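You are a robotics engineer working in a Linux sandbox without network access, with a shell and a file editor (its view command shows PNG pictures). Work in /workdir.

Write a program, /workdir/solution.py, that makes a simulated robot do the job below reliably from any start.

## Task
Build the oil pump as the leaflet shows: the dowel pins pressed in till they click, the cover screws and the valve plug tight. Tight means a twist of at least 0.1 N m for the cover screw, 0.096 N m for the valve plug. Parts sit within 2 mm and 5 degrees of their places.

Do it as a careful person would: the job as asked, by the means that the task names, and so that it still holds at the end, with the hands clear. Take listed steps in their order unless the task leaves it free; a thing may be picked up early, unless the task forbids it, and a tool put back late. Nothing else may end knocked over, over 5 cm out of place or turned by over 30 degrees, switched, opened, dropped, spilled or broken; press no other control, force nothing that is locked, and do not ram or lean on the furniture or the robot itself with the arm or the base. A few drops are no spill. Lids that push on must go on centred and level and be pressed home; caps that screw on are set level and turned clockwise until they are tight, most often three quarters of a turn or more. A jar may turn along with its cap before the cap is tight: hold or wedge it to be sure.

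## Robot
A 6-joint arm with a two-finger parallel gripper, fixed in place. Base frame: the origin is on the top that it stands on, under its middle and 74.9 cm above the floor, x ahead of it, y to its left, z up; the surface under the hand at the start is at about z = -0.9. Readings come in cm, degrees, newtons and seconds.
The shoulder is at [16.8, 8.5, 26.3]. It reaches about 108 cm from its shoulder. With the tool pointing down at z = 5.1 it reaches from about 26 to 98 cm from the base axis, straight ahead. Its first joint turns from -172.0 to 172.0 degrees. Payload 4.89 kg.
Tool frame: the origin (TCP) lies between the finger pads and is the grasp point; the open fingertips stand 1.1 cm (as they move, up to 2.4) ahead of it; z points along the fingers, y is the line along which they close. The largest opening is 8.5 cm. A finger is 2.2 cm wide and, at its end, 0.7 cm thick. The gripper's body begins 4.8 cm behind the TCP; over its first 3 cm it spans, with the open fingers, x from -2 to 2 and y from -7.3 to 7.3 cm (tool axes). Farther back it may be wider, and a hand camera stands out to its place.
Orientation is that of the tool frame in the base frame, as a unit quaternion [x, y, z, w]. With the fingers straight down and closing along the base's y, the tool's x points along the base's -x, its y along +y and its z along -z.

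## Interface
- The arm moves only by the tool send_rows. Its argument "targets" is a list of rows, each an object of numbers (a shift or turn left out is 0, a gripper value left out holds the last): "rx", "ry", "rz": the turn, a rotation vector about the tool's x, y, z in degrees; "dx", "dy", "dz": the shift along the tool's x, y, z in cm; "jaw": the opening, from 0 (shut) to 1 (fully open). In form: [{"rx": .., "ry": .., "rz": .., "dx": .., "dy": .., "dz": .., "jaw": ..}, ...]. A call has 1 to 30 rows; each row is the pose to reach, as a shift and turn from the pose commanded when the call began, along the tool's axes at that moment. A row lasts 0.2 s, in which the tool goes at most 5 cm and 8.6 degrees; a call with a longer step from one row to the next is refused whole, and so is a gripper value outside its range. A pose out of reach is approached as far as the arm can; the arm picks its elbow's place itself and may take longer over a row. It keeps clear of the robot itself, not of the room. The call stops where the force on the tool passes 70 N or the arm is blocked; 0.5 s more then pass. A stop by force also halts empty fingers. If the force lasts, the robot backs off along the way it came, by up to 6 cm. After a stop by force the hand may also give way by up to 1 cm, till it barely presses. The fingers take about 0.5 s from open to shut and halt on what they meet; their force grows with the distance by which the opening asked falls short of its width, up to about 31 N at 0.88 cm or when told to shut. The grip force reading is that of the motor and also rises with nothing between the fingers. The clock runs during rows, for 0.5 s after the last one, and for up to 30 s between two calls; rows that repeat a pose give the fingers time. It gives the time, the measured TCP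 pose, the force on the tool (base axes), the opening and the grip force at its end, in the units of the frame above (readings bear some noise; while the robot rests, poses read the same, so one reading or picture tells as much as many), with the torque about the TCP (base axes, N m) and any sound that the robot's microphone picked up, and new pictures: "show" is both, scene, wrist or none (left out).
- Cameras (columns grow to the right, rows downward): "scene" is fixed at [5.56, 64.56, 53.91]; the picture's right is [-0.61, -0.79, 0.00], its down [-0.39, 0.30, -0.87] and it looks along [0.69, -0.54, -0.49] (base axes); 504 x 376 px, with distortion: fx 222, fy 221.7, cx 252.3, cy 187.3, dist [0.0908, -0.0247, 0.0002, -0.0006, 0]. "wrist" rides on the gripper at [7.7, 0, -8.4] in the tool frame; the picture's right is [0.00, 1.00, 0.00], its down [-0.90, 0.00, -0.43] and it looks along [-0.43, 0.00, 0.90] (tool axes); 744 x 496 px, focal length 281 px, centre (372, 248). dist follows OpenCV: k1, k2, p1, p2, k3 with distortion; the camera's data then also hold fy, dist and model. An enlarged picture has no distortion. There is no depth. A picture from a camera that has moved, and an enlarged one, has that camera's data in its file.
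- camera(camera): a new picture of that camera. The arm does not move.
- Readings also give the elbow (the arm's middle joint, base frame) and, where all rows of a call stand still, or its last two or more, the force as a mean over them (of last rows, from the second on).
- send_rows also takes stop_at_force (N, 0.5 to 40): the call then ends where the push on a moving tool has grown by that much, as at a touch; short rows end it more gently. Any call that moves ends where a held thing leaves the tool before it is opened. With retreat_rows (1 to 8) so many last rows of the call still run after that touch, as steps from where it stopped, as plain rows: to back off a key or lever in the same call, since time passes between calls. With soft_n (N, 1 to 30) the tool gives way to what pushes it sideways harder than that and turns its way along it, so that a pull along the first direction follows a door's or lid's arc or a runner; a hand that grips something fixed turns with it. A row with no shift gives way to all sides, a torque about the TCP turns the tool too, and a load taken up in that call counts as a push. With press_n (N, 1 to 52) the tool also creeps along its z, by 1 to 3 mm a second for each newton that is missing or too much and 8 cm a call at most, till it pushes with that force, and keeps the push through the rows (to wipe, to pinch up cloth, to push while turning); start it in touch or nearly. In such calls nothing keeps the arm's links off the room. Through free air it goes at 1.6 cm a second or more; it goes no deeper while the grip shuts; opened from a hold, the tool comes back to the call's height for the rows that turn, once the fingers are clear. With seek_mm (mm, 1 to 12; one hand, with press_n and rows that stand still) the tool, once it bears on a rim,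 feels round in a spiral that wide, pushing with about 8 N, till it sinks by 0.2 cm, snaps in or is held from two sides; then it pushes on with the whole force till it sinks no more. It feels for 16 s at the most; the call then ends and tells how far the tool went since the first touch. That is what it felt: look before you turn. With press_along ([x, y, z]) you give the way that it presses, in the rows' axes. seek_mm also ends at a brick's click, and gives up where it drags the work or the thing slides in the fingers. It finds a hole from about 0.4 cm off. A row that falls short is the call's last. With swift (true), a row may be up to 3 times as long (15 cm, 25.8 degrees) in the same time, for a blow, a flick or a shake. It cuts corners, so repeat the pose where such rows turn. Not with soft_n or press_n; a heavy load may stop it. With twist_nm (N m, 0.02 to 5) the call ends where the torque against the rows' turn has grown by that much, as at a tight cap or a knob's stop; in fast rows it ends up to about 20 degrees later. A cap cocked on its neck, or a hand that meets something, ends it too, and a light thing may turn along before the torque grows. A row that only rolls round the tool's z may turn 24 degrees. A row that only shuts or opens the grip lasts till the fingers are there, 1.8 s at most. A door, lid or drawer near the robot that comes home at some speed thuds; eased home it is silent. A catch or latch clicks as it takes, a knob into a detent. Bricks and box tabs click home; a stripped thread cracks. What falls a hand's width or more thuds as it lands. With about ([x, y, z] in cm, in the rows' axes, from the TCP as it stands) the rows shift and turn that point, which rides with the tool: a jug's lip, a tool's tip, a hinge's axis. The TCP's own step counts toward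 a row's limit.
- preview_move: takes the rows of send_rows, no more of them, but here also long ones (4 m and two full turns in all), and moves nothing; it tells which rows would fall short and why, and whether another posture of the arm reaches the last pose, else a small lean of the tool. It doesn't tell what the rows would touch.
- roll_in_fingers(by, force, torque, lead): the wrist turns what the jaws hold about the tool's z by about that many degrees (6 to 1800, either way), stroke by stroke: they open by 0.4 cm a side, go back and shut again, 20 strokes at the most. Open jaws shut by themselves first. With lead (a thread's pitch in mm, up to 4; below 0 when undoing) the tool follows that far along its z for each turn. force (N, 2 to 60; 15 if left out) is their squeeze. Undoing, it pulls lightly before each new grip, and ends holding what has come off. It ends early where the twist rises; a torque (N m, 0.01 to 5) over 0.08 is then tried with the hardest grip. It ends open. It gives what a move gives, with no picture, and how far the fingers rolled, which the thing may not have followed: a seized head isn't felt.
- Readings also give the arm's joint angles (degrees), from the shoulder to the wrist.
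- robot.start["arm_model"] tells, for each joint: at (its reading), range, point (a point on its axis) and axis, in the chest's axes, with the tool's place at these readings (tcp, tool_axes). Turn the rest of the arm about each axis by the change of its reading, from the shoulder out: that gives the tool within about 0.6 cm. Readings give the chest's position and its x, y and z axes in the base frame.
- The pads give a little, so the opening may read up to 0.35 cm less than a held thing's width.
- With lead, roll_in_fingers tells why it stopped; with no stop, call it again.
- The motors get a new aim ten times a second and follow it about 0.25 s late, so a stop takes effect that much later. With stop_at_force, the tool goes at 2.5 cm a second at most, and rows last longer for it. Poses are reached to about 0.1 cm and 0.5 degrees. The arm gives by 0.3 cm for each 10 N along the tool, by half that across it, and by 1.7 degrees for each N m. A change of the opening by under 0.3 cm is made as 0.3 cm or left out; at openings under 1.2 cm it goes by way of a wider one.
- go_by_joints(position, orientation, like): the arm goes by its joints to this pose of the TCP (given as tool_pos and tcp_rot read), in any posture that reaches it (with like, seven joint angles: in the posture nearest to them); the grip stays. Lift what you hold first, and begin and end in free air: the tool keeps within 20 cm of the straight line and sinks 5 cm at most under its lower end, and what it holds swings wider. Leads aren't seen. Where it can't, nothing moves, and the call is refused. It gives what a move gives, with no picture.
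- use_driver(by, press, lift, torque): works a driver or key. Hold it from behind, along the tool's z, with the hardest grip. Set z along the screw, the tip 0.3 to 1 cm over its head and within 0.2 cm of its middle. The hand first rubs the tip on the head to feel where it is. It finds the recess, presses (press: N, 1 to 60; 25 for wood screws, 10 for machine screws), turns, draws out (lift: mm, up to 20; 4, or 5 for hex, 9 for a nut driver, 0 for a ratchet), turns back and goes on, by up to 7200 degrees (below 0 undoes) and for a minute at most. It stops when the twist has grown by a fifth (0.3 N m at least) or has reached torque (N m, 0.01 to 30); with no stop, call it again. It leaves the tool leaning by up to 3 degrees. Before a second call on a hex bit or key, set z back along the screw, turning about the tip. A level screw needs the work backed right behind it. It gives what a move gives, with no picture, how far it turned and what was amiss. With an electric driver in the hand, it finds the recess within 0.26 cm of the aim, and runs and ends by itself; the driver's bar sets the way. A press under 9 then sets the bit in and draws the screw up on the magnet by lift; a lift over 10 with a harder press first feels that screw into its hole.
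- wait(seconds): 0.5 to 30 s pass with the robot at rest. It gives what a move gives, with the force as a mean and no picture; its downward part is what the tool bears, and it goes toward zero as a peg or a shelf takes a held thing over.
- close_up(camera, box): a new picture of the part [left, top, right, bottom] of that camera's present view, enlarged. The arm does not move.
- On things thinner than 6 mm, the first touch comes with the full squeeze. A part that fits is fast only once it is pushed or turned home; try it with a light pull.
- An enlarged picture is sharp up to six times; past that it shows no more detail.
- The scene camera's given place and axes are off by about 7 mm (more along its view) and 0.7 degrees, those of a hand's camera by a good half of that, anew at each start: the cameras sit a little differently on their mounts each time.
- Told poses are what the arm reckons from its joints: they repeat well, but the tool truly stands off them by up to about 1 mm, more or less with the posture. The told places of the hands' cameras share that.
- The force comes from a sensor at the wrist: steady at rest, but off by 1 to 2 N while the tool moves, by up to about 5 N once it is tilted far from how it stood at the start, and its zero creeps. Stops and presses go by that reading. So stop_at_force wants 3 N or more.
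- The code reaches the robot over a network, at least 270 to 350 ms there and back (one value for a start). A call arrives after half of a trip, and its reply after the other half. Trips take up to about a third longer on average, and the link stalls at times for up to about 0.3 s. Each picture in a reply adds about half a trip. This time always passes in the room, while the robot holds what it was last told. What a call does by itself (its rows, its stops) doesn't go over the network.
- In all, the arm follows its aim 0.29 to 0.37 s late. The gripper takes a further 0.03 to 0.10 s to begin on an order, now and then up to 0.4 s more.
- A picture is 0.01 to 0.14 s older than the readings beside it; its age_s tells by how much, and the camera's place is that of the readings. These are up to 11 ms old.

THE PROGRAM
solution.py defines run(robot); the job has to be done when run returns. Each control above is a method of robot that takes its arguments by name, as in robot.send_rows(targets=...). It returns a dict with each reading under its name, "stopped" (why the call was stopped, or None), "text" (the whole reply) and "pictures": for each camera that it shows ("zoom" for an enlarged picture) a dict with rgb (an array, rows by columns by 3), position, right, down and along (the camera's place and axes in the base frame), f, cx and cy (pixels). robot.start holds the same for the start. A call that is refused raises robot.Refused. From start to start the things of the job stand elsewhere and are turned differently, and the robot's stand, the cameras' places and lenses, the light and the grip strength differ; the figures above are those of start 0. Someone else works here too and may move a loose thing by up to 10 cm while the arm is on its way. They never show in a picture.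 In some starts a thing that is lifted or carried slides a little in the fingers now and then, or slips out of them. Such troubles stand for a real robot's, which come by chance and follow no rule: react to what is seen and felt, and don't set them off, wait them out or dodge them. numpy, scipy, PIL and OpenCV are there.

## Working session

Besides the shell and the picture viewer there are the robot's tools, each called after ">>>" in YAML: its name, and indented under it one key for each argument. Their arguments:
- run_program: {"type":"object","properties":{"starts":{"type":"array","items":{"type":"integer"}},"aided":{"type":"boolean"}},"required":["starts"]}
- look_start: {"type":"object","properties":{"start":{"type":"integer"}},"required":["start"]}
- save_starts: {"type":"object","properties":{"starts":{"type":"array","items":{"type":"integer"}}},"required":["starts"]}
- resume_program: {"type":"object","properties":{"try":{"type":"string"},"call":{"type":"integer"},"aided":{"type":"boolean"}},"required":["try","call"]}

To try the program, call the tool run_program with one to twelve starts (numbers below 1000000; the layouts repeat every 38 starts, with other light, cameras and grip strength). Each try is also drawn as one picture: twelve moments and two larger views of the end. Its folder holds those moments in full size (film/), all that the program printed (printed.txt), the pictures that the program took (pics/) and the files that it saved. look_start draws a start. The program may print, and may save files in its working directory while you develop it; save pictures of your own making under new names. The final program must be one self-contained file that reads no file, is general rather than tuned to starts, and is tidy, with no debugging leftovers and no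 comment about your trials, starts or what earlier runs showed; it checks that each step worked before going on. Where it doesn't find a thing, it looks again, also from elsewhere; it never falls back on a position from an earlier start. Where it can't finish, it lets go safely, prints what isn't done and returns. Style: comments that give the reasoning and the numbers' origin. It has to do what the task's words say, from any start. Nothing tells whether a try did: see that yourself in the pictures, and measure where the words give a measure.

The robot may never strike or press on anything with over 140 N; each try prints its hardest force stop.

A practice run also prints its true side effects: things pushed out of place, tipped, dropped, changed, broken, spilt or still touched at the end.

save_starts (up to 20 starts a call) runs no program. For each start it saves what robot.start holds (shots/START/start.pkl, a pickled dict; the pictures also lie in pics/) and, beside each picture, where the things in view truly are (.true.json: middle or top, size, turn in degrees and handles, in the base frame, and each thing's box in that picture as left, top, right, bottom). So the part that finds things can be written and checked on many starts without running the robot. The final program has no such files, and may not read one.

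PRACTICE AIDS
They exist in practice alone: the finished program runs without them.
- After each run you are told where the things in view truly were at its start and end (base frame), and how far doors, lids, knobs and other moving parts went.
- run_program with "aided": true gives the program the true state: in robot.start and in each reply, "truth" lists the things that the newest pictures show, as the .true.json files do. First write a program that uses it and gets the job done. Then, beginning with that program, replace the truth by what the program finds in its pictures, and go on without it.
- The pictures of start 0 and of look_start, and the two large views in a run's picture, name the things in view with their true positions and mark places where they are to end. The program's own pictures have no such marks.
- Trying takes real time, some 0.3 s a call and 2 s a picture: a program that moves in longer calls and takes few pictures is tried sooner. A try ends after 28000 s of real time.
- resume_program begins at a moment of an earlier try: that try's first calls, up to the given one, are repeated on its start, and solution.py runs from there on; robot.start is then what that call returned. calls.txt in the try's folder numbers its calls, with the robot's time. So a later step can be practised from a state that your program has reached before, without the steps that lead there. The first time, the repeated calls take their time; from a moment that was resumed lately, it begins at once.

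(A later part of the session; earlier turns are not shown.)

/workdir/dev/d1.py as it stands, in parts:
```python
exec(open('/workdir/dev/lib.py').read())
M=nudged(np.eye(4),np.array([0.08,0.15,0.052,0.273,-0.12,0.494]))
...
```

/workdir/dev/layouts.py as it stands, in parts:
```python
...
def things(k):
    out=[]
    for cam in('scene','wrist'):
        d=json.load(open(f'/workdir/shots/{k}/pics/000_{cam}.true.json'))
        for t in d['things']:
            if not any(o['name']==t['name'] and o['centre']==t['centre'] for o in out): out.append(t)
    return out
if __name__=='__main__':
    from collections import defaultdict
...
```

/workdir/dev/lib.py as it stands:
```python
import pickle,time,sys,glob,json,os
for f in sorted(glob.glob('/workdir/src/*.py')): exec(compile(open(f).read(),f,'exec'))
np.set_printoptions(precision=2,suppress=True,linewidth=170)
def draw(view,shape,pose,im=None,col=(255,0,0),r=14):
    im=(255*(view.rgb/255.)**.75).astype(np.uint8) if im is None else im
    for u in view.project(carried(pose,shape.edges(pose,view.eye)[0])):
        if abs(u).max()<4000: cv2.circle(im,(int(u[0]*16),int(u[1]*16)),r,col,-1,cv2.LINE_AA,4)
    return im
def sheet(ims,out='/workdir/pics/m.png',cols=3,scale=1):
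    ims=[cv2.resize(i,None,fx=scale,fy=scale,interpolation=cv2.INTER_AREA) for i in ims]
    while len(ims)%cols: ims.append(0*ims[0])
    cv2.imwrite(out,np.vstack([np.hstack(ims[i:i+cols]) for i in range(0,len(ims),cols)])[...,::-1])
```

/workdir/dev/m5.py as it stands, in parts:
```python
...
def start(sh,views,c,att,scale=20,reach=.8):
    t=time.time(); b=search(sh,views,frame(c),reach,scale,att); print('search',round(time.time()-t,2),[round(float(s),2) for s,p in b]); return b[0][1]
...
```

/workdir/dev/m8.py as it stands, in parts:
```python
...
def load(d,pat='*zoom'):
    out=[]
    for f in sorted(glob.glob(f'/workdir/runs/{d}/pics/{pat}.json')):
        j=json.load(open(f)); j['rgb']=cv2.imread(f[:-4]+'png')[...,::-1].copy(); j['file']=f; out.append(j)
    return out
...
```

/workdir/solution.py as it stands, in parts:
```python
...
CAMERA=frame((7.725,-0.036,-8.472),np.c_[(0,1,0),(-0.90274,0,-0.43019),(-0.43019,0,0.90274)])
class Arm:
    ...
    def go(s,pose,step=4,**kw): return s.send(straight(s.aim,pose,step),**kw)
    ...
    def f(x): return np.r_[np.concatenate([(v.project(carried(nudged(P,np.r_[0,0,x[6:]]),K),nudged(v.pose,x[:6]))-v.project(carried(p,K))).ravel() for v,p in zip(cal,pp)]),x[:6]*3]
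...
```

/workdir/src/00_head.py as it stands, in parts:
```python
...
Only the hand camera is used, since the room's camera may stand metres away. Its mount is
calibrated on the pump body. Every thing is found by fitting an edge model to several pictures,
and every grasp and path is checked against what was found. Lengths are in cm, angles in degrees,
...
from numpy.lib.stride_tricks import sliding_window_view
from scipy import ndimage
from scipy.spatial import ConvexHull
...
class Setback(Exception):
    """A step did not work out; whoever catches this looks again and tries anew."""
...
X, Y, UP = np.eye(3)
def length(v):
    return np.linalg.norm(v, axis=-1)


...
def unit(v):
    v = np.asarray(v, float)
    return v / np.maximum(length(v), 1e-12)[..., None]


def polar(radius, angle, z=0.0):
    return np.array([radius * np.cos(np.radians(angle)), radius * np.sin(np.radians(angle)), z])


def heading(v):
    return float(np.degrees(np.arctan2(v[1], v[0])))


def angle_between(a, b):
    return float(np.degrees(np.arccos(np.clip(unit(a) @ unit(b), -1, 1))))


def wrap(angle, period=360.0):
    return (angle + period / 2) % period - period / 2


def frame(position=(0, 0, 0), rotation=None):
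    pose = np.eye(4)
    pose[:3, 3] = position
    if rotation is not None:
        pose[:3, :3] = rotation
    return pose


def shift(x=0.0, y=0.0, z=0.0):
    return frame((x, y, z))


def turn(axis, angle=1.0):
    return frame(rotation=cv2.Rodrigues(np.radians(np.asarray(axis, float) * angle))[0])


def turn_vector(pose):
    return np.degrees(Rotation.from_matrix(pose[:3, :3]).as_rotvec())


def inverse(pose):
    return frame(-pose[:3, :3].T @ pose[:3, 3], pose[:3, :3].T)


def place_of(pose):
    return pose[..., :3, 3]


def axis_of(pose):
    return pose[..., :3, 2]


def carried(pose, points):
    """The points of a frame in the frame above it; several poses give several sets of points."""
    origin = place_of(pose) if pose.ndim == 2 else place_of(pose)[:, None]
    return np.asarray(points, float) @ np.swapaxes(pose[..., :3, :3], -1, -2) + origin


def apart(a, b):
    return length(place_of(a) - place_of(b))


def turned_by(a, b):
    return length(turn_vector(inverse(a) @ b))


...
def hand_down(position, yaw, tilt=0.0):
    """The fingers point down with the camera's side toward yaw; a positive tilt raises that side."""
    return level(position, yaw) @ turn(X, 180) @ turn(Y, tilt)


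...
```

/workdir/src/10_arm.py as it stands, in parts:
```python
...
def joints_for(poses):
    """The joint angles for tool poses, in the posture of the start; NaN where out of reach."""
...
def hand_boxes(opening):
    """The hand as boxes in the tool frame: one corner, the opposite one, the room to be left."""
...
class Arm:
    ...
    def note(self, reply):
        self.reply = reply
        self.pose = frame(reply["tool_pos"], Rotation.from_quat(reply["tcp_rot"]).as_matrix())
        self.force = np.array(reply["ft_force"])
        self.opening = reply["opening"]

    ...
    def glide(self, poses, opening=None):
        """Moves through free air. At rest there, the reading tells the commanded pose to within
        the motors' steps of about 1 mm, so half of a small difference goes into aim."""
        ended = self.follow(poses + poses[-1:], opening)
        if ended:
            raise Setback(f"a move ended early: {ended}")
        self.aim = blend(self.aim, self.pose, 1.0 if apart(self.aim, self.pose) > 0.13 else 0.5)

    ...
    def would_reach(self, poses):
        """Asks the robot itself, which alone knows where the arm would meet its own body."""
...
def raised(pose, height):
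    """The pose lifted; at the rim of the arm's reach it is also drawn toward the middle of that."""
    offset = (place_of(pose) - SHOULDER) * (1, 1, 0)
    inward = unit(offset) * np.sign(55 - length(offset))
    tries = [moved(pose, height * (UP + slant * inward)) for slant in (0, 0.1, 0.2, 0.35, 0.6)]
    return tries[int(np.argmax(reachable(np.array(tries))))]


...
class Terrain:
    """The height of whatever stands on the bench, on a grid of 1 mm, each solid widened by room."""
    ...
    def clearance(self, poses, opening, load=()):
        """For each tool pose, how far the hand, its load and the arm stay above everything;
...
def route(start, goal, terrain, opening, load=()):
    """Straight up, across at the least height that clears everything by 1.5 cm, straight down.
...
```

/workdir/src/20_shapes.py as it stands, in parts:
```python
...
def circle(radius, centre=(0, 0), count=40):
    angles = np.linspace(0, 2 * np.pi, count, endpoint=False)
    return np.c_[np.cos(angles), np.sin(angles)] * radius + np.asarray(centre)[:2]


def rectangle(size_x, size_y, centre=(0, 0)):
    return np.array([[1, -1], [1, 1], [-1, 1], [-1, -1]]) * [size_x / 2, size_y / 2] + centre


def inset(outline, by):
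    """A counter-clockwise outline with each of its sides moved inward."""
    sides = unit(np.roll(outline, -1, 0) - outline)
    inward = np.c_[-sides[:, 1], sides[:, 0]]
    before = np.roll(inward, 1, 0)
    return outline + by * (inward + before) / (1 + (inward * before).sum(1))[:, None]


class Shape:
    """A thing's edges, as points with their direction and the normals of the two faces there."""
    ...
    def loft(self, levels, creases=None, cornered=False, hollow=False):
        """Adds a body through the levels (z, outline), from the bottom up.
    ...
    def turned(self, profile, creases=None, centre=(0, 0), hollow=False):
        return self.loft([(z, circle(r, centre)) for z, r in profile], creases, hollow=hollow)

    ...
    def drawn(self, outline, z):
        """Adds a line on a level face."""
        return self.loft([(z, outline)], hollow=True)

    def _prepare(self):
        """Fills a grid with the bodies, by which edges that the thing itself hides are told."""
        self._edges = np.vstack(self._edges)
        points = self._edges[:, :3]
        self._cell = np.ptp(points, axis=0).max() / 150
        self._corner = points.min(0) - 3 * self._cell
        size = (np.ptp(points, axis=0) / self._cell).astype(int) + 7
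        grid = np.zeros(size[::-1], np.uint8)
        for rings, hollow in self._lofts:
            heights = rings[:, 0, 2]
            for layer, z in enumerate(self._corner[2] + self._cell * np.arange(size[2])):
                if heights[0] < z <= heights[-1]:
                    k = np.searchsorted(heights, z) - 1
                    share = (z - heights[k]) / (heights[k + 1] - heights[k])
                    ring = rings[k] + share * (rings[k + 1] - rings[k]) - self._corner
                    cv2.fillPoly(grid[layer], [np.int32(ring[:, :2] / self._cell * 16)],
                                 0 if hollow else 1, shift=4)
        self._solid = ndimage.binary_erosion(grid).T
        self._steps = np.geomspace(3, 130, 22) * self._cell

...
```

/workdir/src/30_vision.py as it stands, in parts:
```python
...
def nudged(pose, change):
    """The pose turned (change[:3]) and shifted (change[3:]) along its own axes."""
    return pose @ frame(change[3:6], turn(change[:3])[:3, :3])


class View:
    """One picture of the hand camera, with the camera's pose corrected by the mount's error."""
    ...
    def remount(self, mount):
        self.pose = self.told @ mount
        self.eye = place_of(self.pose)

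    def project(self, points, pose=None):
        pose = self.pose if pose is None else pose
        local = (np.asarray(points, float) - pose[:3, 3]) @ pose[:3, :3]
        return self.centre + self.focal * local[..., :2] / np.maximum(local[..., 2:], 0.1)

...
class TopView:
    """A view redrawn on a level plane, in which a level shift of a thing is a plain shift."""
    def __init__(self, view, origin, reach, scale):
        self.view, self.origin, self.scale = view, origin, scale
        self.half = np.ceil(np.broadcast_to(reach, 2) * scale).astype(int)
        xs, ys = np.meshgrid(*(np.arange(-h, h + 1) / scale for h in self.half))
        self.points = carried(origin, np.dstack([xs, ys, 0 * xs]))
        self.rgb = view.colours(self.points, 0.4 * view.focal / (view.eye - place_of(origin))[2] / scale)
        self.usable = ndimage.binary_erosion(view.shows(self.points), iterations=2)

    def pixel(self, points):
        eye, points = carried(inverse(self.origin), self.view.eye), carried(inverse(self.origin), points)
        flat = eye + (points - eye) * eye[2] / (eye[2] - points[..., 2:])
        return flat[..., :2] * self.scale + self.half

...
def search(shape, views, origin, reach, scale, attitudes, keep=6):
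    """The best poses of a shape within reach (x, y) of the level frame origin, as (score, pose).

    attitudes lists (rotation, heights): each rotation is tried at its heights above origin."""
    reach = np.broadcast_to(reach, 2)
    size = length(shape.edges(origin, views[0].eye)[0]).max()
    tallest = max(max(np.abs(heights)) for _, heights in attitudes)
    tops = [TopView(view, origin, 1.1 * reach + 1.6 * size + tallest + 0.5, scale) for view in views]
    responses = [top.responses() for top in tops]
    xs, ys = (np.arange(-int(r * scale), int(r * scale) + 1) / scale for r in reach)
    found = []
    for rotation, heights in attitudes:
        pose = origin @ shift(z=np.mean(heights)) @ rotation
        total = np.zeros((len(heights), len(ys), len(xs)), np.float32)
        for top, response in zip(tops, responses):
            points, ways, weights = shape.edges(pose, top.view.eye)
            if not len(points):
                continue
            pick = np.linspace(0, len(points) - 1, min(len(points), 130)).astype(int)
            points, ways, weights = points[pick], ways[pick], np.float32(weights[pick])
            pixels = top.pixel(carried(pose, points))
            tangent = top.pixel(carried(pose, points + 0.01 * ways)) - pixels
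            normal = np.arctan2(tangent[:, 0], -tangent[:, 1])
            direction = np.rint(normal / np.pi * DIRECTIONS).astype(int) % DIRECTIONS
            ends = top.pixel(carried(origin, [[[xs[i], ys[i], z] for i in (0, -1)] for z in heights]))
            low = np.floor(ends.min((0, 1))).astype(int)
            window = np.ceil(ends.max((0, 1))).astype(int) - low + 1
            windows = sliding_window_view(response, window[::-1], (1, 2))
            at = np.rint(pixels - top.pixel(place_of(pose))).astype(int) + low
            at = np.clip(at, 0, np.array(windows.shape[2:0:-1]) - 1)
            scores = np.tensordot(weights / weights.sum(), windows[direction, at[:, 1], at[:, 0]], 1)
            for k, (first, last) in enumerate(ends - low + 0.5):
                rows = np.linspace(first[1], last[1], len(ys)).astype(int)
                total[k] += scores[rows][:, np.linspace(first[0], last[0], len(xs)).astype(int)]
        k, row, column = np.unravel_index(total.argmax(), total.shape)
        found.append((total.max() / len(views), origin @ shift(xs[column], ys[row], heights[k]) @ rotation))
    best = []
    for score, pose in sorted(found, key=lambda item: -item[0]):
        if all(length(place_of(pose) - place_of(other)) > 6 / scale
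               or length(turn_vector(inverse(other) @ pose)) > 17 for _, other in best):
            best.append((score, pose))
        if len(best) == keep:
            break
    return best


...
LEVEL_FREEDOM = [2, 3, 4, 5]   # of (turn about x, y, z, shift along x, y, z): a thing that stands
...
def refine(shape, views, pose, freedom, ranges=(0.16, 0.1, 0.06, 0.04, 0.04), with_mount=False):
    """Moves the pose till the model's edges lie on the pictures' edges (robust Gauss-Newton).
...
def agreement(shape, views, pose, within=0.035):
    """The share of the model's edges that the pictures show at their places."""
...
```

View /workdir/pics/m.png

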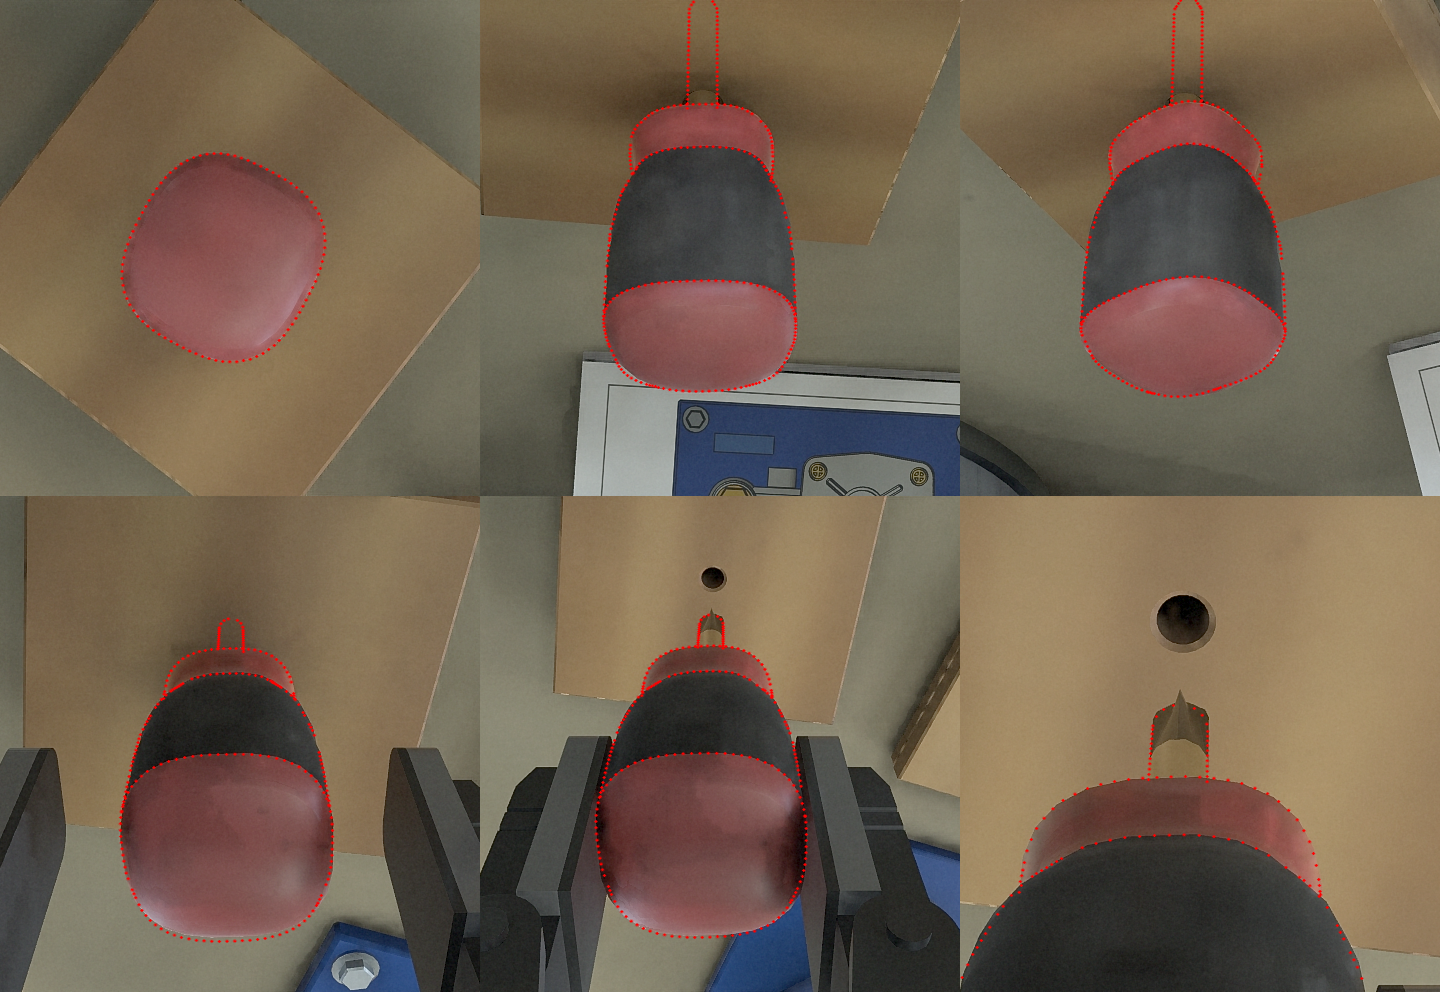

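```bash
cd /workdir && python3 - <<'E'
s=open('src/20_shapes.py').read()
s=s.replace('''    def _prepare(self):''','''    @functools.cached_property
    def solids(self):
        """Convex slices that together enclose the shape, each as its corner points."""
        return [np.vstack(rings[k:k + 2]) for rings, hollow in self._lofts if not hollow
                for k in range(len(rings) - 1)]

    @functools.cached_property
    def corners(self):
        return np.vstack([np.vstack(rings) for rings, _ in self._lofts])

    @functools.cached_property
    def size(self):
        return length(self.corners).max()

    @functools.lru_cache(maxsize=None)
    def template(self, eye):
        """A hundred of the edges seen from eye, a rounded place in the shape's own frame."""
        edges = self.edges(np.eye(4), eye)
        picks = np.linspace(0, len(edges[0]) - 1, min(len(edges[0]), 100)).astype(int)
        return [column[picks] for column in edges]

    def _prepare(self):''')
open('src/20_shapes.py','w').write(s)
s=open('src/30_vision.py').read()
s=s.replace('''        self.half = np.ceil''','''        self.from_base = inverse(origin)
        self.eye = carried(self.from_base, view.eye)
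        self.half = np.ceil''')
s=s.replace("0.4 * view.focal / (view.eye - place_of(origin))[2] / scale)","0.4 * view.focal / self.eye[2] / scale)")
s=s.replace('''        eye, points = carried(inverse(self.origin), self.view.eye), carried(inverse(self.origin), points)
        flat = eye + (points - eye) * eye[2] / (eye[2] - points[..., 2:])
''','''        points = carried(self.from_base, points)
        flat = self.eye + (points - self.eye) * self.eye[2] / (self.eye[2] - points[..., 2:])
''')
s=s.replace('''    size = length(shape.edges(origin, views[0].eye)[0]).max()
''','').replace("1.6 * size + tallest + 0.5, scale) for view in views]","1.6 * shape.size + tallest + 0.5, scale)\n            for view in views]")
s=s.replace('''            points, ways, weights = shape.edges(pose, top.view.eye)
            if not len(points):
                continue
            pick = np.linspace(0, len(points) - 1, min(len(points), 130)).astype(int)
            points, ways, weights = points[pick], ways[pick], np.float32(weights[pick])
''','''            sight = unit(carried(inverse(pose), top.view.eye))
            points, ways, weights = shape.template(tuple(4 * np.rint(8 * sight)))
''').replace("np.tensordot(weights / weights.sum(), windows[direction, at[:, 1], at[:, 0]], 1)","np.tensordot(np.float32(weights / weights.sum()),\n                                  windows[direction, at[:, 1], at[:, 0]], 1)")
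s=s.replace('''        if all(length(place_of(pose) - place_of(other)) > 6 / scale
               or length(turn_vector(inverse(other) @ pose)) > 17 for _, other in best):''','''        if all(apart(pose, other) > 6 / scale or turned_by(pose, other) > 17 for _, other in best):''')
open('src/30_vision.py','w').write(s)
E
cat > src/40_things.py <<'E'
# ------------------------------------------------------------------------------------------------
# The things of the job
# ------------------------------------------------------------------------------------------------

# The pump's frame: the origin is the pocket's middle on the top face, x points to the valve tower.
SCREW_HOLES = [polar(3.8, angle) for angle in (90, 215, 325)]
DOWEL_HOLES = [polar(3.6, angle) for angle in (25, 155)]
SHAFT_HOLE = np.array([0.282, 0.0, -2.42])
VALVE_MOUTH = np.array([8.077, 0.0, 0.787])
PUMP_HEIGHT, PLATE_TOP, COVER_THICKNESS = 6.02, -5.22, 0.63


@dataclass(frozen=True)
class Grip:
    """A stretch of a part's axis by which it can be held, and its width there."""
    width: float
    low: float
    high: float
    flats: tuple = ()  # headings in the part's frame along which the jaws may close; none if round


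@dataclass(eq=False)
class Kind:
    name: str
    shape: Shape
    period: float = 0.0    # of its symmetry about its own z; 0 if it is round
    flips: bool = False    # whether its two ends are alike
    grips: tuple = ()      # the first is the one for fitting it
    tilts: tuple = (0,)    # of its axis when it rests on something flat
    odd_tilts: tuple = ()  # the same when it leans on something or has fallen
    holes: tuple = ()      # (mouth, radius, depth) of the holes in which a part can be stood


@dataclass(eq=False)
class Thing:
    kind: Kind
    pose: np.ndarray
    fitted: bool = False

    def solids(self):
        return [carried(self.pose, solid) for solid in self.kind.shape.solids]


def flange_outline():
    points = np.vstack([circle(0.95, hole) for hole in SCREW_HOLES + DOWEL_HOLES] + [circle(3.51)])
    return points[ConvexHull(points).vertices]


def outer_lobes(widened=0.0):
    """The outer rotor's bore: a circle into which five round lobes stand."""
    off = np.radians(wrap(np.arange(0, 360, 3), 72))
    square = (0.926 - widened) ** 2 - (2.221 * np.sin(off)) ** 2
    to_lobe = np.where(square > 0, 2.221 * np.cos(off) - np.sqrt(np.abs(square)), np.inf)
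    return circle(1, count=120) * np.minimum(1.914 + widened, to_lobe)[:, None]


def inner_lobes():
    angles = np.linspace(0, 2 * np.pi, 96, endpoint=False)
    radii = 1.204 - 0.289 * np.cos(4 * angles) + 0.052 * np.cos(8 * angles)
    return circle(1, count=96) * radii[:, None]


def bevelled(outline, bottom, top, bevel):
    return [(bottom, outline), (top - bevel, outline), (top, inset(outline, bevel))]


def with_pump_holes(shape):
    shape.hole((0, 0), 0, 2.533, 0.11).hole(VALVE_MOUTH, VALVE_MOUTH[2], 0.74, 0.144)
    for hole in SCREW_HOLES:
        shape.hole(hole, 0, 0.307, 0.11)
    for hole in DOWEL_HOLES:
        shape.hole(hole, 0, 0.418, 0.11)
    return shape


def pump_face_shape():
    """The sharp edges at the pump's top, on which the camera is calibrated."""
    shape = Shape(0.08).loft([(-0.075, flange_outline()), (0, inset(flange_outline(), 0.075))])
    return with_pump_holes(shape.turned([(0.687, 1.4), (0.787, 1.3)], centre=VALVE_MOUTH))


def pump_shape():
    plate = rectangle(18.97, 12.5, (2.285, 0.25))
    shape = Shape(0.2).loft(bevelled(plate, -PUMP_HEIGHT, PLATE_TOP, 0.145), cornered=True)
    for bolt in itertools.product((-6.11, 10.68), (-4.9, 5.4)):
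        shape.turned([(PLATE_TOP, 0.8), (-5.1, 0.8)], centre=bolt)
        shape.turned([(-5.1, 0.55), (-4.65, 0.55)], centre=bolt)
    shape.loft(bevelled(flange_outline(), PLATE_TOP, 0, 0.075))
    shape.turned([(PLATE_TOP, 1.7), (-4.4, 1.4), (0.687, 1.4), (0.787, 1.3)], [1, 0, 1, 1], VALVE_MOUTH)
    for duct in rectangle(3.6, 2.2, (5.2, 0)), rectangle(1.8, 1.5, (5.3, -1.7)):
        shape.loft([(PLATE_TOP, duct), (-2.2, duct)], [0, 0.3])
    return with_pump_holes(shape)


def cover_shape():
    shape = Shape(0.15).loft(bevelled(flange_outline(), 0, COVER_THICKNESS, 0.08))
    shape.turned([(COVER_THICKNESS, 1.39), (2.65, 1.39), (2.85, 1.19)], centre=SHAFT_HOLE)
    for holes, radius in (SCREW_HOLES, 0.35), (DOWEL_HOLES, 0.45):
        for hole in holes:
            shape.hole(hole, COVER_THICKNESS, radius, 0.08)
    return shape


def driver_shape():
    section = circle(1, count=48)  # the handle's section is a rounded square, a little oblong
    section = section / (np.abs(section) ** 2.73).sum(1)[:, None] ** (1 / 2.73) * (1.029, 0.971)
    profile = [(-0.45, 1.19), (-0.2, 1.34), (0.1, 1.34), (0.635, 1.243), (1.3, 1.49), (2.1, 1.625),
               (3.0, 1.652), (3.85, 1.646), (4.25, 1.477), (4.48, 1.12), (4.63, 0.6)]
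    colour_changes = [z in (0.635, 3.85) for z, _ in profile]
    shape = Shape(0.12).loft([(z, radius * section) for z, radius in profile], colour_changes)
    return shape.turned([(-4.75, 0.1), (-4.2, 0.3), (-0.45, 0.3)], [0, 0, 0])


def leaflet_shape():
    """An A3 sheet that leans back by 28 degrees; the origin is the middle of its lower edge."""
    return Shape(1.0).loft([(z, rectangle(42, 0.3, (0, z * np.tan(np.radians(28)))))
                            for z in np.linspace(0, 26.5, 19)], [1] + 17 * [0] + [1])


def block(name, size_x, size_y, height, period, holes):
    shape = Shape(0.2).loft(bevelled(rectangle(size_x, size_y), 0, height, 0.08), cornered=True)
    for x, y, radius, _ in holes:
        shape.hole((x, y), height, radius, 0.07)
    return Kind(name, shape, period,
                holes=tuple((np.array([x, y, height]), radius, depth) for x, y, radius, depth in holes))


PUMP_FACE = pump_face_shape()
PUMP = Kind("pump body", pump_shape(), 360)
LEAFLET = Kind("leaflet", leaflet_shape(), 360)
STAND = block("screwdriver stand", 9, 9, 4.2, 90, [(0, 0, 0.37, 3.3)])
ROTOR_BLOCK = block("rotor block", 16, 10, 2.92, 360, [(4, 0, 0.637, 1.63)])
SCREW_BLOCK = block("screw block", 20, 10, 1.66, 360, [
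    (-7.5, 2.5, 0.424, 0.8), (-2.5, 2.5, 0.424, 0.8), (2.5, 2.5, 0.73, 0.8), (7.5, 2.5, 0.626, 0.8),
    (-7.5, -2.5, 0.3, 0.8), (-2.5, -2.5, 0.3, 0.8), (2.5, -2.5, 0.3, 0.8), (7.5, -2.5, 0.765, 0.3)])

OUTER_ROTOR = Kind(
    "outer rotor",
    Shape(0.15).turned([(-1.174, 2.4), (-1.074, 2.5), (1.074, 2.5), (1.174, 2.4)])
    .loft([(1.094, outer_lobes()), (1.174, outer_lobes(0.08))], hollow=True),
    72, True, (Grip(5.0, -1.07, 1.07),), (0,), (12, 24, 36, 90))
INNER_ROTOR = Kind(
    "inner rotor",
    Shape(0.1).turned([(-2.8, 0.452), (-2.6, 0.6), (-1.17, 0.6)], [1, 0, 1])
    .turned([(1.17, 0.6), (2.6, 0.6), (2.8, 0.452)], [1, 0, 1])
    .loft([(-1.17, inset(inner_lobes(), 0.1))] + bevelled(inner_lobes(), -1.07, 1.17, 0.1)),
    90, True, (Grip(1.2, 1.3, 2.6),), (0, 90), (30, 46, 60, 74))
DOWEL = Kind(
    "dowel pin",
    Shape(0.07).turned([(-1.11, 0.277), (-0.91, 0.385), (0.91, 0.385), (1.11, 0.277)], [1, 0, 0, 1]),
    0, True, (Grip(0.77, -0.91, 0.91),), (90,), (0, 35, 50, 63, 76))
COVER = Kind("cover", cover_shape(), 360, False, (Grip(2.8, 0.9, 2.65),), (0,), (8, 16, 24))
SCREW = Kind(
    "cover screw",
    Shape(0.07).turned([(-1.1, 0.18), (-1.0, 0.28), (0.69, 0.28)], [0.5, 0, 0])
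    .turned([(0.69, 0.536), (0.973, 0.536), (1.1, 0.435)], [1, 0, 0.5]).drawn(circle(0.3), 1.1),
    0, False, (Grip(1.06, 0.69, 0.97),), (80,), (0, 35, 51, 66, 94, 108, 124, 140, 180))
PLUNGER = Kind(
    "relief plunger",
    Shape(0.07).turned([(-1.0, 0.58), (-0.856, 0.7), (-0.47, 0.7), (0.47, 0.7), (0.856, 0.7),
                        (1.0, 0.58)], [1, 0.3, 1, 1, 0.3, 1]),
    0, True, (Grip(1.4, -0.85, 0.85),), (0, 90), (25, 45, 68))
SPRING = Kind(
    "relief spring",
    Shape(0.07).turned([(-1.05, 0.54), (-0.99, 0.59), (0.99, 0.59), (1.05, 0.54)], [0, 0, 0, 0])
    .drawn(circle(0.41), 1.0),
    0, True, (Grip(1.18, -0.95, 0.95),), (0, 90), (25, 45, 68))
PLUG = Kind(
    "valve plug",
    Shape(0.09).turned([(-1.03, 0.68), (-0.93, 0.78), (-0.278, 0.78)], [1, 0, 0])
    .turned([(-0.278, 1.15), (-0.05, 1.15)])
    .loft(bevelled(circle(1.1, count=6), -0.05, 1.03, 0.06), cornered=True),
    60, False, (Grip(1.9, 0.05, 0.97, tuple(range(30, 360, 60))),), (0, 93), (25, 50, 72, 120, 180))
DRIVER = Kind("screwdriver", driver_shape(), 180, False, (Grip(3.2, 2.0, 3.9, (90, 270)),),
              (0,), (60, 75, 88))


class Bench:
    """What has been found on the bench."""

    # The plate that the arm stands on, raised on its pedestal.
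    ARM_BASE = np.c_[rectangle(38, 25, (-1, 0)), np.full(4, 10.5)]

    def __init__(self):
        self.floor = 0.0    # the arm stands on the bench, so its top is within 1 cm of this
        self.unseen = 28.0  # the height up to which things may stand that have not been found yet
        self.things = []

    def all(self, *kinds):
        return [thing for thing in self.things if thing.kind in kinds]

    def add(self, kind, pose):
        self.things.append(Thing(kind, pose))
        return self.things[-1]

    def forget(self, *things):
        self.things = [thing for thing in self.things if thing not in things]

    @property
    def pump(self):
        return self.all(PUMP)[0].pose

    def terrain(self, room, without=()):
        solids = [self.ARM_BASE]
        for thing in self.things:
            if thing.kind is LEAFLET:  # it is light and known less well, and its easel is behind it
                around = np.c_[rectangle(3, 7, (0, 2)), np.full(4, 1.0)]
                solids += [carried(thing.pose, np.vstack(solid[:, None] + around))
                           for solid in LEAFLET.shape.solids]
            elif thing not in without:
                solids += thing.solids()
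        return Terrain(self.floor + (self.unseen if room else 0), solids, room)


E
cat > src/50_scout.py <<'E'
# ------------------------------------------------------------------------------------------------
# Carrying the camera about
# ------------------------------------------------------------------------------------------------

TRAVEL_ROOM = 2.0  # left round every thing while the hand travels


@functools.lru_cache(maxsize=None)
def poses_looking_at_origin(distance):
    sights = [(0, 0)] + list(itertools.product(range(0, 360, 30), (14, 28, 40)))
    return np.array([turn(UP, azimuth) @ turn(Y, zenith) @ shift(z=distance) @ turn(X, 180)
                     @ turn(UP, roll) @ inverse(CAMERA)
                     for azimuth, zenith in sights for roll in range(0, 360, 30)])


class Rover:
    """Takes the hand from place to place over the bench, and takes the pictures."""

    def __init__(self, arm, bench):
        self.arm, self.bench = arm, bench
        self.mount = np.eye(4)  # how the camera truly sits, against its told pose
        self.lens = arm.robot.start["pictures"]["wrist"]

    def travel(self, goal, opening=None, held=None):
        """Goes to the goal clear of everything; held is the Hold of a part that is carried."""
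        arm = self.arm
        terrain = self.bench.terrain(TRAVEL_ROOM, [held.thing] if held else [])
        way = route(arm.aim, goal, terrain, max(arm.opening, opening or 0), held.load() if held else ())
        if way is None or not arm.would_reach(way):
            raise Setback("there is no free way to a pose")
        arm.glide(way, opening)
        if apart(arm.aim, goal) > 0.06:
            arm.go(goal)

    def view(self, picture):
        hand = [carried(self.arm.pose, list(itertools.product(*zip(np.minimum(a, b) - room - 0.03,
                                                                   np.maximum(a, b) + room + 0.03))))
                for a, b, room in hand_boxes(self.arm.opening)[:-2]]
        return View(picture, self.mount, hand)

    def wide_view(self):
        return self.view(self.arm.robot.camera(camera="wrist")["pictures"]["wrist"])

    def enlarged(self, box):
        return self.arm.robot.close_up(camera="wrist", box=[int(side) for side in box])["pictures"]["zoom"]

    def close_view(self, target, width):
        """A picture of so many cm round the target; more than six times enlarged is no sharper."""
        whole = np.array(self.lens["rgb"].shape[1::-1])
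        local = carried(inverse(self.arm.pose @ CAMERA @ self.mount), target)
        size = whole * np.clip(self.lens["f"] * width / local[2] / whole[0], 1 / 6, 1)
        corner = np.clip((whole - size) / 2 + self.lens["f"] * local[:2] / local[2], 0, whole - size)
        return self.view(self.enlarged([*corner, *(corner + size)]))

    def sharp_view(self):
        """The two thirds of the picture that the hand leaves free, pieced together at three times
        the size."""
        height, width = self.lens["rgb"].shape[:2]
        focal, centre = 3 * self.lens["f"], 3 * np.array([self.lens["cx"], self.lens["cy"]])
        rgb = np.zeros((2 * height, 3 * width, 3), np.uint8)
        for column, row in itertools.product(range(3), range(2)):
            corner = np.array([column * width, row * height])
            tile = self.enlarged(np.r_[np.floor(corner / 3), np.ceil((corner + (width, height)) / 3)])
            scale = focal / tile["f"]
            offset = centre - corner - 0.5 - scale * (np.array([tile["cx"], tile["cy"]]) - 0.5)
            rgb[corner[1]:corner[1] + height, corner[0]:corner[0] + width] = cv2.warpAffine(
                np.uint8(tile["rgb"]), np.c_[scale * np.eye(2), offset], (width, height),
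                flags=cv2.INTER_CUBIC, borderMode=cv2.BORDER_REPLICATE)
        return self.view(tile | {"rgb": rgb, "f": focal, "cx": centre[0], "cy": centre[1]})

    def views_of(self, target, size, count=3, distance=22.0, earlier=(), without=(), aside=(0, 0, 0)):
        """Close pictures of a thing of this radius, from directions at least 40 degrees apart that
        nothing blocks. With aside, the camera aims that far off and also takes a new roll."""
        poses = frame(target + aside) @ poses_looking_at_origin(distance)
        poses = poses[axis_of(poses)[:, 2] < -0.6]
        poses = poses[self.bench.terrain(TRAVEL_ROOM).clearance(poses, 0.0) > 1.6]
        sights = unit(place_of(poses @ CAMERA) - target)
        spots = target + np.c_[circle(min(size, 0.7), count=6), np.full(6, 0.15)]
        rays = spots[:, None] + sights[:, None, None] * np.geomspace(0.3, distance, 30)[:, None]
        drawback = 500 * (self.bench.terrain(0, without).gap(rays) < 0).mean(1)
        views = list(earlier)
        for _ in range(min(count + 8, len(poses))):
            steps = np.abs(joints_for(poses) - np.nan_to_num(joints_for(self.arm.aim)))
            cost = drawback + (steps * (2, 2, 1.5, 1, 1, 1)).max(1)
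            for view in views:
                spread = np.degrees(np.arccos(np.clip(sights @ unit(view.eye - target), -1, 1)))
                cost += 8 * np.maximum(40 - spread, 0)
                if np.any(aside):
                    cost += 150 * (poses[:, :3, 1] @ view.pose[:3, 0])
            drawback[cost.argmin()] = np.inf
            try:
                self.travel(poses[cost.argmin()], 0.0)
            except Setback:
                continue
            views.append(self.close_view(target, 3 * size + 3))
            if len(views) == len(earlier) + count:
                break
        if len(views) == len(earlier):
            raise Setback("the camera cannot be brought near")
        return views

    def overlook(self, position, target, yaws):
        """Holds the camera high over position, or as near to it as the arm gets, with the target in
        the middle of the picture's free part, which is 13 degrees off the fingers' direction."""
        terrain = self.bench.terrain(TRAVEL_ROOM)
        offset = (position - SHOULDER) * (1, 1, 0)
        easiest = position - offset + 55 * unit(offset)
        now = np.nan_to_num(joints_for(self.arm.aim))
        for share, rise in itertools.product((0, 0.2, 0.4, 0.6, 0.8, 1), (0, 4, 8, 12)):
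            eye = position + share * (easiest - position) + rise * UP
            sight = unit(target - eye)
            swing = turn(unit(np.cross(-UP, sight)), angle_between(-UP, sight))
            poses = np.array([frame(eye) @ swing @ hand_down((0, 0, 0), yaw, 13) @ frame(-place_of(CAMERA))
                              for yaw in yaws])
            for pose in sorted(poses[terrain.clearance(poses, 0.0) > 1.6],
                               key=lambda pose: np.abs(joints_for(pose) - now).max()):
                try:
                    return self.travel(pose, 0.0)
                except Setback:
                    continue
        raise Setback("the camera cannot be brought over the bench")


E
cat > src/55_survey.py <<'E'
# ------------------------------------------------------------------------------------------------
# Finding things
# ------------------------------------------------------------------------------------------------

def is_blue(rgb):
    red, green, blue = np.moveaxis(rgb, -1, 0)
    return (blue > 1.4 * red + 6) & (blue > 1.15 * green)


def peaks(values, spacing, least):
    """The (row, column) of each local maximum, the highest first."""
    spots = np.argwhere((values == ndimage.maximum_filter(values, spacing)) & (values > least))
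    found = []
    for spot in sorted(map(tuple, spots), key=lambda spot: -values[spot]):
        if all(length(np.subtract(spot, other)) > spacing / 2 for other in found):
            found.append(spot)
    return found


def patches(views, z, has_colour, width):
    """Places on a level where the views agree on a patch of a colour about so wide. What has that
    colour at another height, like the leaflet's drawings, falls elsewhere in each view."""
    tops = [TopView(view, shift(45, 0, z), (65, 100), 2) for view in views]
    votes = sum(has_colour(top.rgb) & top.usable for top in tops)
    share = (votes / np.maximum(sum(top.usable for top in tops), 2)) ** 2
    share = ndimage.gaussian_filter(share, 0.6 * width)
    return [tops[0].points[spot] for spot in peaks(share, int(2 * width), 0.04)]


class Scout:
    """Finds the things on the bench and keeps the bench's list of them up to date."""

    def __init__(self, rover):
        self.rover, self.bench = rover, rover.bench

    def find_pump(self):
        """Looks out for the blue base plate and checks each such patch against the pump's edges."""
        wide = []
        for radius, azimuths in (52, (-35, 0, 35)), (66, (60, 20, -20, -60)), (45, (-110, 110)):
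            for azimuth in azimuths[::1 if place_of(self.rover.arm.pose)[1] * azimuths[0] > 0 else -1]:
                self.rover.overlook(polar(radius, azimuth, 52), polar(radius + 8, azimuth), [azimuth + 180])
                wide.append(self.rover.wide_view())
            for spot in patches(wide, self.bench.floor, is_blue, 12)[:3]:
                guess = frame(spot + (0, 0, PUMP_HEIGHT - 0.5))
                spins = [(turn(UP, yaw), [0.0]) for yaw in range(0, 360, 5)]
                score, pose = search(PUMP.shape, wide, guess, 8, 2.5, spins)[0]
                print("pump", spot, score, place_of(pose), heading(pose[:3, 0]))
                if score > 0.25:
                    self.bench.add(PUMP, pose)
                    return wide
        raise Setback("the pump body was not found")

    def calibrate(self):
        """Fits the camera's mount and the pump's pose together, to pictures that differ in
        direction, distance and roll and that have the pump off their middle."""
        pump, = self.bench.all(PUMP)
        views = []
        for k, distance in enumerate((20.0, 26.0, 18.0, 22.0, 18.0, 24.0)):
            views = self.rover.views_of(carried(pump.pose, (2.5, 0, 0.8)), 6, 1, distance, views,
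                                        aside=polar(0.2 * distance, 140 * k))
        spins = [(turn(UP, yaw), [0.0]) for yaw in np.arange(-6, 6.1, 1.5)]
        apparent = [search(PUMP_FACE, [view], pump.pose, 2, 10, spins)[0][1] for view in views]
        apparent = [refine(PUMP_FACE, [view], pose, LEVEL_FREEDOM, (0.3, 0.2, 0.12))
                    for view, pose in zip(views, apparent)]
        marks = np.array(SCREW_HOLES + DOWEL_HOLES + [VALVE_MOUTH])

        def misses(change):
            pose = nudged(pump.pose, np.r_[0, 0, change[6:]])
            return np.r_[np.ravel([view.project(carried(pose, marks), nudged(view.pose, change))
                                   - view.project(carried(seen, marks))
                                   for view, seen in zip(views, apparent)]), 3 * change[:6]]

        change = least_squares(misses, np.zeros(10), loss="soft_l1", f_scale=2).x
        for view in views:
            view.remount(nudged(self.rover.mount, change))
        pose = refine(PUMP_FACE, views, nudged(pump.pose, np.r_[0, 0, change[6:]]), LEVEL_FREEDOM,
                      (0.1, 0.06, 0.05, 0.04, 0.04, 0.04), with_mount=True)
        mount = np.linalg.inv(views[0].told) @ views[0].pose
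        print("calibrated", place_of(pose), heading(pose[:3, 0]), place_of(mount), turn_vector(mount), [round(agreement(PUMP_FACE, [v], pose),2) for v in views])
        if agreement(PUMP_FACE, views, pose) < 0.5:
            raise Setback("the pump's edges do not agree between the pictures")
        pump.pose, self.rover.mount = pose, mount
        self.bench.floor = place_of(pose)[2] - PUMP_HEIGHT


E
cat > exp/c1.py <<'E'
import pickle
np.set_printoptions(precision=2,suppress=True,linewidth=170,legacy='1.25')
def pack(v): return dict(rgb=np.uint8(v.rgb),told=v.told,focal=v.focal,centre=v.centre,usable=v.usable)
def run(robot):
    arm=Arm(robot); bench=Bench(); rover=Rover(arm,bench); sc=Scout(rover)
    arm.go(raised(arm.aim,max(1,38-arm.pose[2,3])))
    wide=sc.find_pump(); P=bench.pump; y=heading(P[:3,0]); front=[]
    for x in(-12,22):
        rover.overlook(carried(P,(x,0,42)),carried(P,(5,35,6)),y+np.array([90,270,45,135,225,315])); front.append(rover.wide_view())
    bench.unseen=11; wall=bench.add(Kind('wall',Shape(5).loft([(0,rectangle(120,40,(0,42))),(22,rectangle(120,40,(0,42)))])),P)
    sc.calibrate(); bench.forget(wall); bench.unseen=28; P=bench.pump; sharp=[]
    for x,yy in((-22,-10),(5,12),(32,-10),(32,12),(5,-14),(-22,12)):
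        rover.overlook(carried(P,(x,yy,38)),carried(P,(x*.7+1.5,1,-6)),[y+90,y+270]); sharp.append(rover.sharp_view())
    pickle.dump(dict(wide=[pack(v) for v in wide],front=[pack(v) for v in front],sharp=[pack(v) for v in sharp],mount=rover.mount,pump=P),open('survey.pkl','wb'))
E
sed -i 's/^from scipy import ndimage/from scipy import ndimage\nfrom scipy.optimize import least_squares/' src/00_head.py
cat > mk.sh <<'E'
cd /workdir; cat src/*.py $(for f in "$@"; do echo exp/$f.py; done) > solution.py; python3 -c "exec(open('solution.py').read())"
E
bash mk.sh c1
```

```text
(no output)
```

>>> run_program:
  starts: [39,43]
  aided: true

```text
start 39: the program crashed; ended at 1 s after 1 calls; force stops 0; side effects: none; picture: runs/027_start39/film.png
truly, at the start (base frame, cm): outer rotor middle [81.2, -27.8, 4.0], turned 161.0 degrees; inner rotor middle [51.0, -21.8, 2.8], turned -93.0 degrees; pump cover middle [67.2, -39.0, 1.3], turned -143.0 degrees; relief spring middle [44.2, -18.4, 0.9], turned -158.0 degrees; dowel pin middle [47.8, 24.9, 0.3], turned 95.0 degrees; cover screw middle [81.6, 0.6, 0.3], turned 20.0 degrees; cover screw middle [58.8, 3.7, 0.3], turned 138.0 degrees; valve plug middle [62.7, 19.0, 0.9], turned -118.0 degrees; screw block middle [44.9, 7.9, 0.7], turned 132.0 degrees
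truly, at the end (base frame, cm): outer rotor middle [81.2, -27.8, 4.0], turned 161.0 degrees; inner rotor middle [51.0, -21.8, 2.8], turned -93.0 degrees; pump cover middle [67.2, -39.0, 1.3], turned -143.0 degrees; relief spring middle [44.2, -18.4, 0.9], turned -158.0 degrees; dowel pin middle [33.3, 1.0, 0.3], turned 140.0 degrees; dowel pin middle [47.8, 24.9, 0.3], turned 95.0 degrees; cover screw middle [81.6, 0.6, 0.3], turned 20.0 degrees; cover screw middle [58.8, 3.7, 0.3], turned 138.0 degrees; valve plug middle [62.7, 19.0, 0.9], turned -118.0 degrees; screw block middle [44.9, 7.9, 0.7], turned 132.0 degrees
Traceback (most recent call last):
  File "solution.py", line 1160, in run
    wide=sc.find_pump(); P=bench.pump; y=heading(P[:3,0]); front=[]
  File "solution.py", line 1109, in find_pump
    self.rover.overlook(polar(radius, azimuth, 52), polar(radius + 8, azimuth), [azimuth + 180])
    ~~~~~~~~~~~~~~~~~~~^^^^^^^^^^^^^^^^^^^^^^^^^^^^^^^^^^^^^^^^^^^^^^^^^^^^^^^^^^^^^^^^^^^^^^^^^
  File "solution.py", line 1066, in overlook
    raise Setback("the camera cannot be brought over the bench")
<run_path>.Setback: the camera cannot be brought over the bench

start 43: the program crashed; ended at 2 s after 1 calls; force stops 0; side effects: none; picture: runs/027_start43/film.png
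truly, at the start (base frame, cm): outer rotor middle [81.7, -28.4, 3.8], turned 124.0 degrees; inner rotor middle [59.6, -6.0, 1.7], turned -154.0 degrees; pump cover middle [54.8, -28.1, 1.2], turned 34.0 degrees; relief plunger middle [61.5, 1.3, 0.4], turned -139.0 degrees; relief spring middle [40.1, -0.1, 0.8], turned -167.0 degrees; dowel pin middle [43.8, 5.4, 0.1], turned 90.0 degrees; dowel pin middle [70.6, 0.5, 0.1], turned 0.0 degrees; cover screw middle [80.3, -5.7, 0.1], turned 30.0 degrees; cover screw middle [54.1, -14.4, 0.1], turned 158.0 degrees; valve plug middle [52.2, 25.0, 0.8], turned 89.0 degrees; stubby screwdriver middle [44.8, -9.3, 5.3], turned -139.0 degrees; screw block middle [52.6, 9.2, 0.6], turned 129.0 degrees; screwdriver stand middle [45.1, -9.1, 1.8], turned 126.0 degrees
truly, at the end (base frame, cm): outer rotor middle [81.7, -28.4, 3.8], turned 124.0 degrees; inner rotor middle [59.6, -6.0, 1.7], turned -154.0 degrees; pump cover middle [54.8, -28.1, 1.2], turned 34.0 degrees; relief plunger middle [61.5, 1.3, 0.4], turned -139.0 degrees; relief spring middle [40.1, -0.1, 0.8], turned -167.0 degrees; dowel pin middle [43.8, 5.4, 0.1], turned 90.0 degrees; dowel pin middle [70.6, 0.5, 0.1], turned 0.0 degrees; cover screw middle [80.3, -5.7, 0.1], turned 30.0 degrees; cover screw middle [54.1, -14.4, 0.1], turned 158.0 degrees; valve plug middle [52.2, 25.0, 0.8], turned 89.0 degrees; stubby screwdriver middle [44.8, -9.3, 5.3], turned -139.0 degrees; screw block middle [52.6, 9.2, 0.6], turned 129.0 degrees; screwdriver stand middle [45.1, -9.1, 1.8], turned 126.0 degrees
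Traceback (most recent call last):
  File "solution.py", line 1160, in run
    wide=sc.find_pump(); P=bench.pump; y=heading(P[:3,0]); front=[]
  File "solution.py", line 1109, in find_pump
    self.rover.overlook(polar(radius, azimuth, 52), polar(radius + 8, azimuth), [azimuth + 180])
    ~~~~~~~~~~~~~~~~~~~^^^^^^^^^^^^^^^^^^^^^^^^^^^^^^^^^^^^^^^^^^^^^^^^^^^^^^^^^^^^^^^^^^^^^^^^^
  File "solution.py", line 1066, in overlook
    raise Setback("the camera cannot be brought over the bench")
<run_path>.Setback: the camera cannot be brought over the bench
```

```bash
cd /workdir && python3 - <<'E'
s=open('src/40_things.py').read()
s=s.replace('''        return Terrain(self.floor + (self.unseen if room else 0), solids, room)
''','''        if room and self.unseen:  # anywhere but within the 26 cm that the shoulder sweeps
            solids += [np.array([SHOULDER * X + polar(radius, azimuth + side, self.unseen)
                                 for radius in (26, 130) for side in (0, 20)])
                       for azimuth in range(0, 360, 20)]
        return Terrain(self.floor, solids, room)
''')
open('src/40_things.py','w').write(s)
E
cat > dev/mock.py <<'E'
exec(open('/workdir/dev/lib.py').read())
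class Mock:
    class Refused(Exception): pass
    def __init__(s,k=0):
        s.start=pickle.load(open(f'/workdir/shots/{k}/start.pkl','rb')); s.T=frame(s.start['tool_pos'],Rotation.from_quat(s.start['tcp_rot']).as_matrix()); s.o=8.5; s.n=0
    def rep(s): return dict(tool_pos=place_of(s.T),tcp_rot=Rotation.from_matrix(s.T[:3,:3]).as_quat(),ft_force=[0,0,0],opening=s.o,stopped=None,text='',wrist_torque=[0,0,0])
    def send_rows(s,targets,**kw):
        T0=s.T; assert len(targets)<=30
        for r in targets:
            T=T0@frame([r.get(k,0) for k in('dx','dy','dz')],turn([r.get(k,0) for k in('rx','ry','rz')])[:3,:3])
            assert apart(T,s.T)<=5 and turned_by(T,s.T)<=8.6,(apart(T,s.T),turned_by(T,s.T)); s.T=T; s.o=r.get('jaw',s.o/8.5)*8.5; s.n+=1
        return s.rep()
    def preview_move(s,targets): return dict(text='')
if __name__=='__main__':
    arm=Arm(Mock(1)); b=Bench(); r=Rover(arm,b); arm.go(raised(arm.aim,max(1,38-arm.pose[2,3])))
    for rad,az in ((52,-35),(52,0),(52,35),(66,60),(45,110),(45,-110)):
        r.overlook(polar(rad,az,52),polar(rad+8,az),[az+180]); print(place_of(arm.pose@CAMERA),joints_for(arm.pose),arm.robot.n)
E
python3 dev/mock.py; bash mk.sh c1
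```

```text
[ 42.6  -29.83  52.  ] [-52.31   7.09  83.85  86.88  91.26 -17.27] 21
[52. -0. 52.] [-14.1    5.43  85.69  87.    91.04 -14.06] 31
[42.6  29.83 52.  ] [ 24.73   7.1   83.81  86.72  90.76 -10.24] 41
[33.   57.16 52.  ] [53.45 31.1  51.33 78.2  90.49 -6.54] 51
[-15.39  42.29  52.  ] [102.     7.3   83.57  86.66  90.59  -7.98] 68
[-15.39 -42.29  52.  ] [-129.51    7.29   83.64   86.92   91.42  -19.46] 122
```

>>> run_program:
  starts: [39]
  aided: true

```text
start 39: the program crashed; ended at 21 s after 17 calls; force stops 0; side effects: none; picture: runs/028_start39/film.png
truly, at the start (base frame, cm): outer rotor middle [81.2, -27.8, 4.0], turned 161.0 degrees; inner rotor middle [51.0, -21.8, 2.8], turned -93.0 degrees; pump cover middle [67.2, -39.0, 1.3], turned -143.0 degrees; relief spring middle [44.2, -18.4, 0.9], turned -158.0 degrees; dowel pin middle [47.8, 24.9, 0.3], turned 95.0 degrees; cover screw middle [81.6, 0.6, 0.3], turned 20.0 degrees; cover screw middle [58.8, 3.7, 0.3], turned 138.0 degrees; valve plug middle [62.7, 19.0, 0.9], turned -118.0 degrees; screw block middle [44.9, 7.9, 0.7], turned 132.0 degrees
truly, at the end (base frame, cm): outer rotor middle [81.2, -27.8, 4.0], turned 161.0 degrees; inner rotor middle [51.0, -21.8, 2.8], turned -93.0 degrees; pump cover middle [67.2, -39.0, 1.3], turned -143.0 degrees; relief plunger middle [32.6, -4.0, 0.9], turned 143.0 degrees; dowel pin middle [33.3, 1.0, 0.3], turned 140.0 degrees; cover screw middle [25.7, 13.4, 0.3], turned -91.0 degrees; stubby screwdriver middle [39.7, -9.0, 5.5], turned -124.0 degrees; screw block middle [44.9, 7.9, 0.7], turned 132.0 degrees; screwdriver stand middle [39.9, -8.7, 2.0], turned 141.0 degrees; leaflet middle [31.7,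 -29.0, 13.2], turned 127.0 degrees
pump [53.5 -7.   0. ] 0.50778 [ 60.3  -11.     5.52] 130.0
Traceback (most recent call last):
  File "solution.py", line 1168, in run
    sc.calibrate(); bench.forget(wall); bench.unseen=28; P=bench.pump; sharp=[]
    ~~~~~~~~~~~~^^
  File "solution.py", line 1131, in calibrate
    views = self.rover.views_of(carried(pump.pose, (2.5, 0, 0.8)), 6, 1, distance, views,
  File "solution.py", line 1048, in views_of
    raise Setback("the camera cannot be brought near")
<run_path>.Setback: the camera cannot be brought near
```

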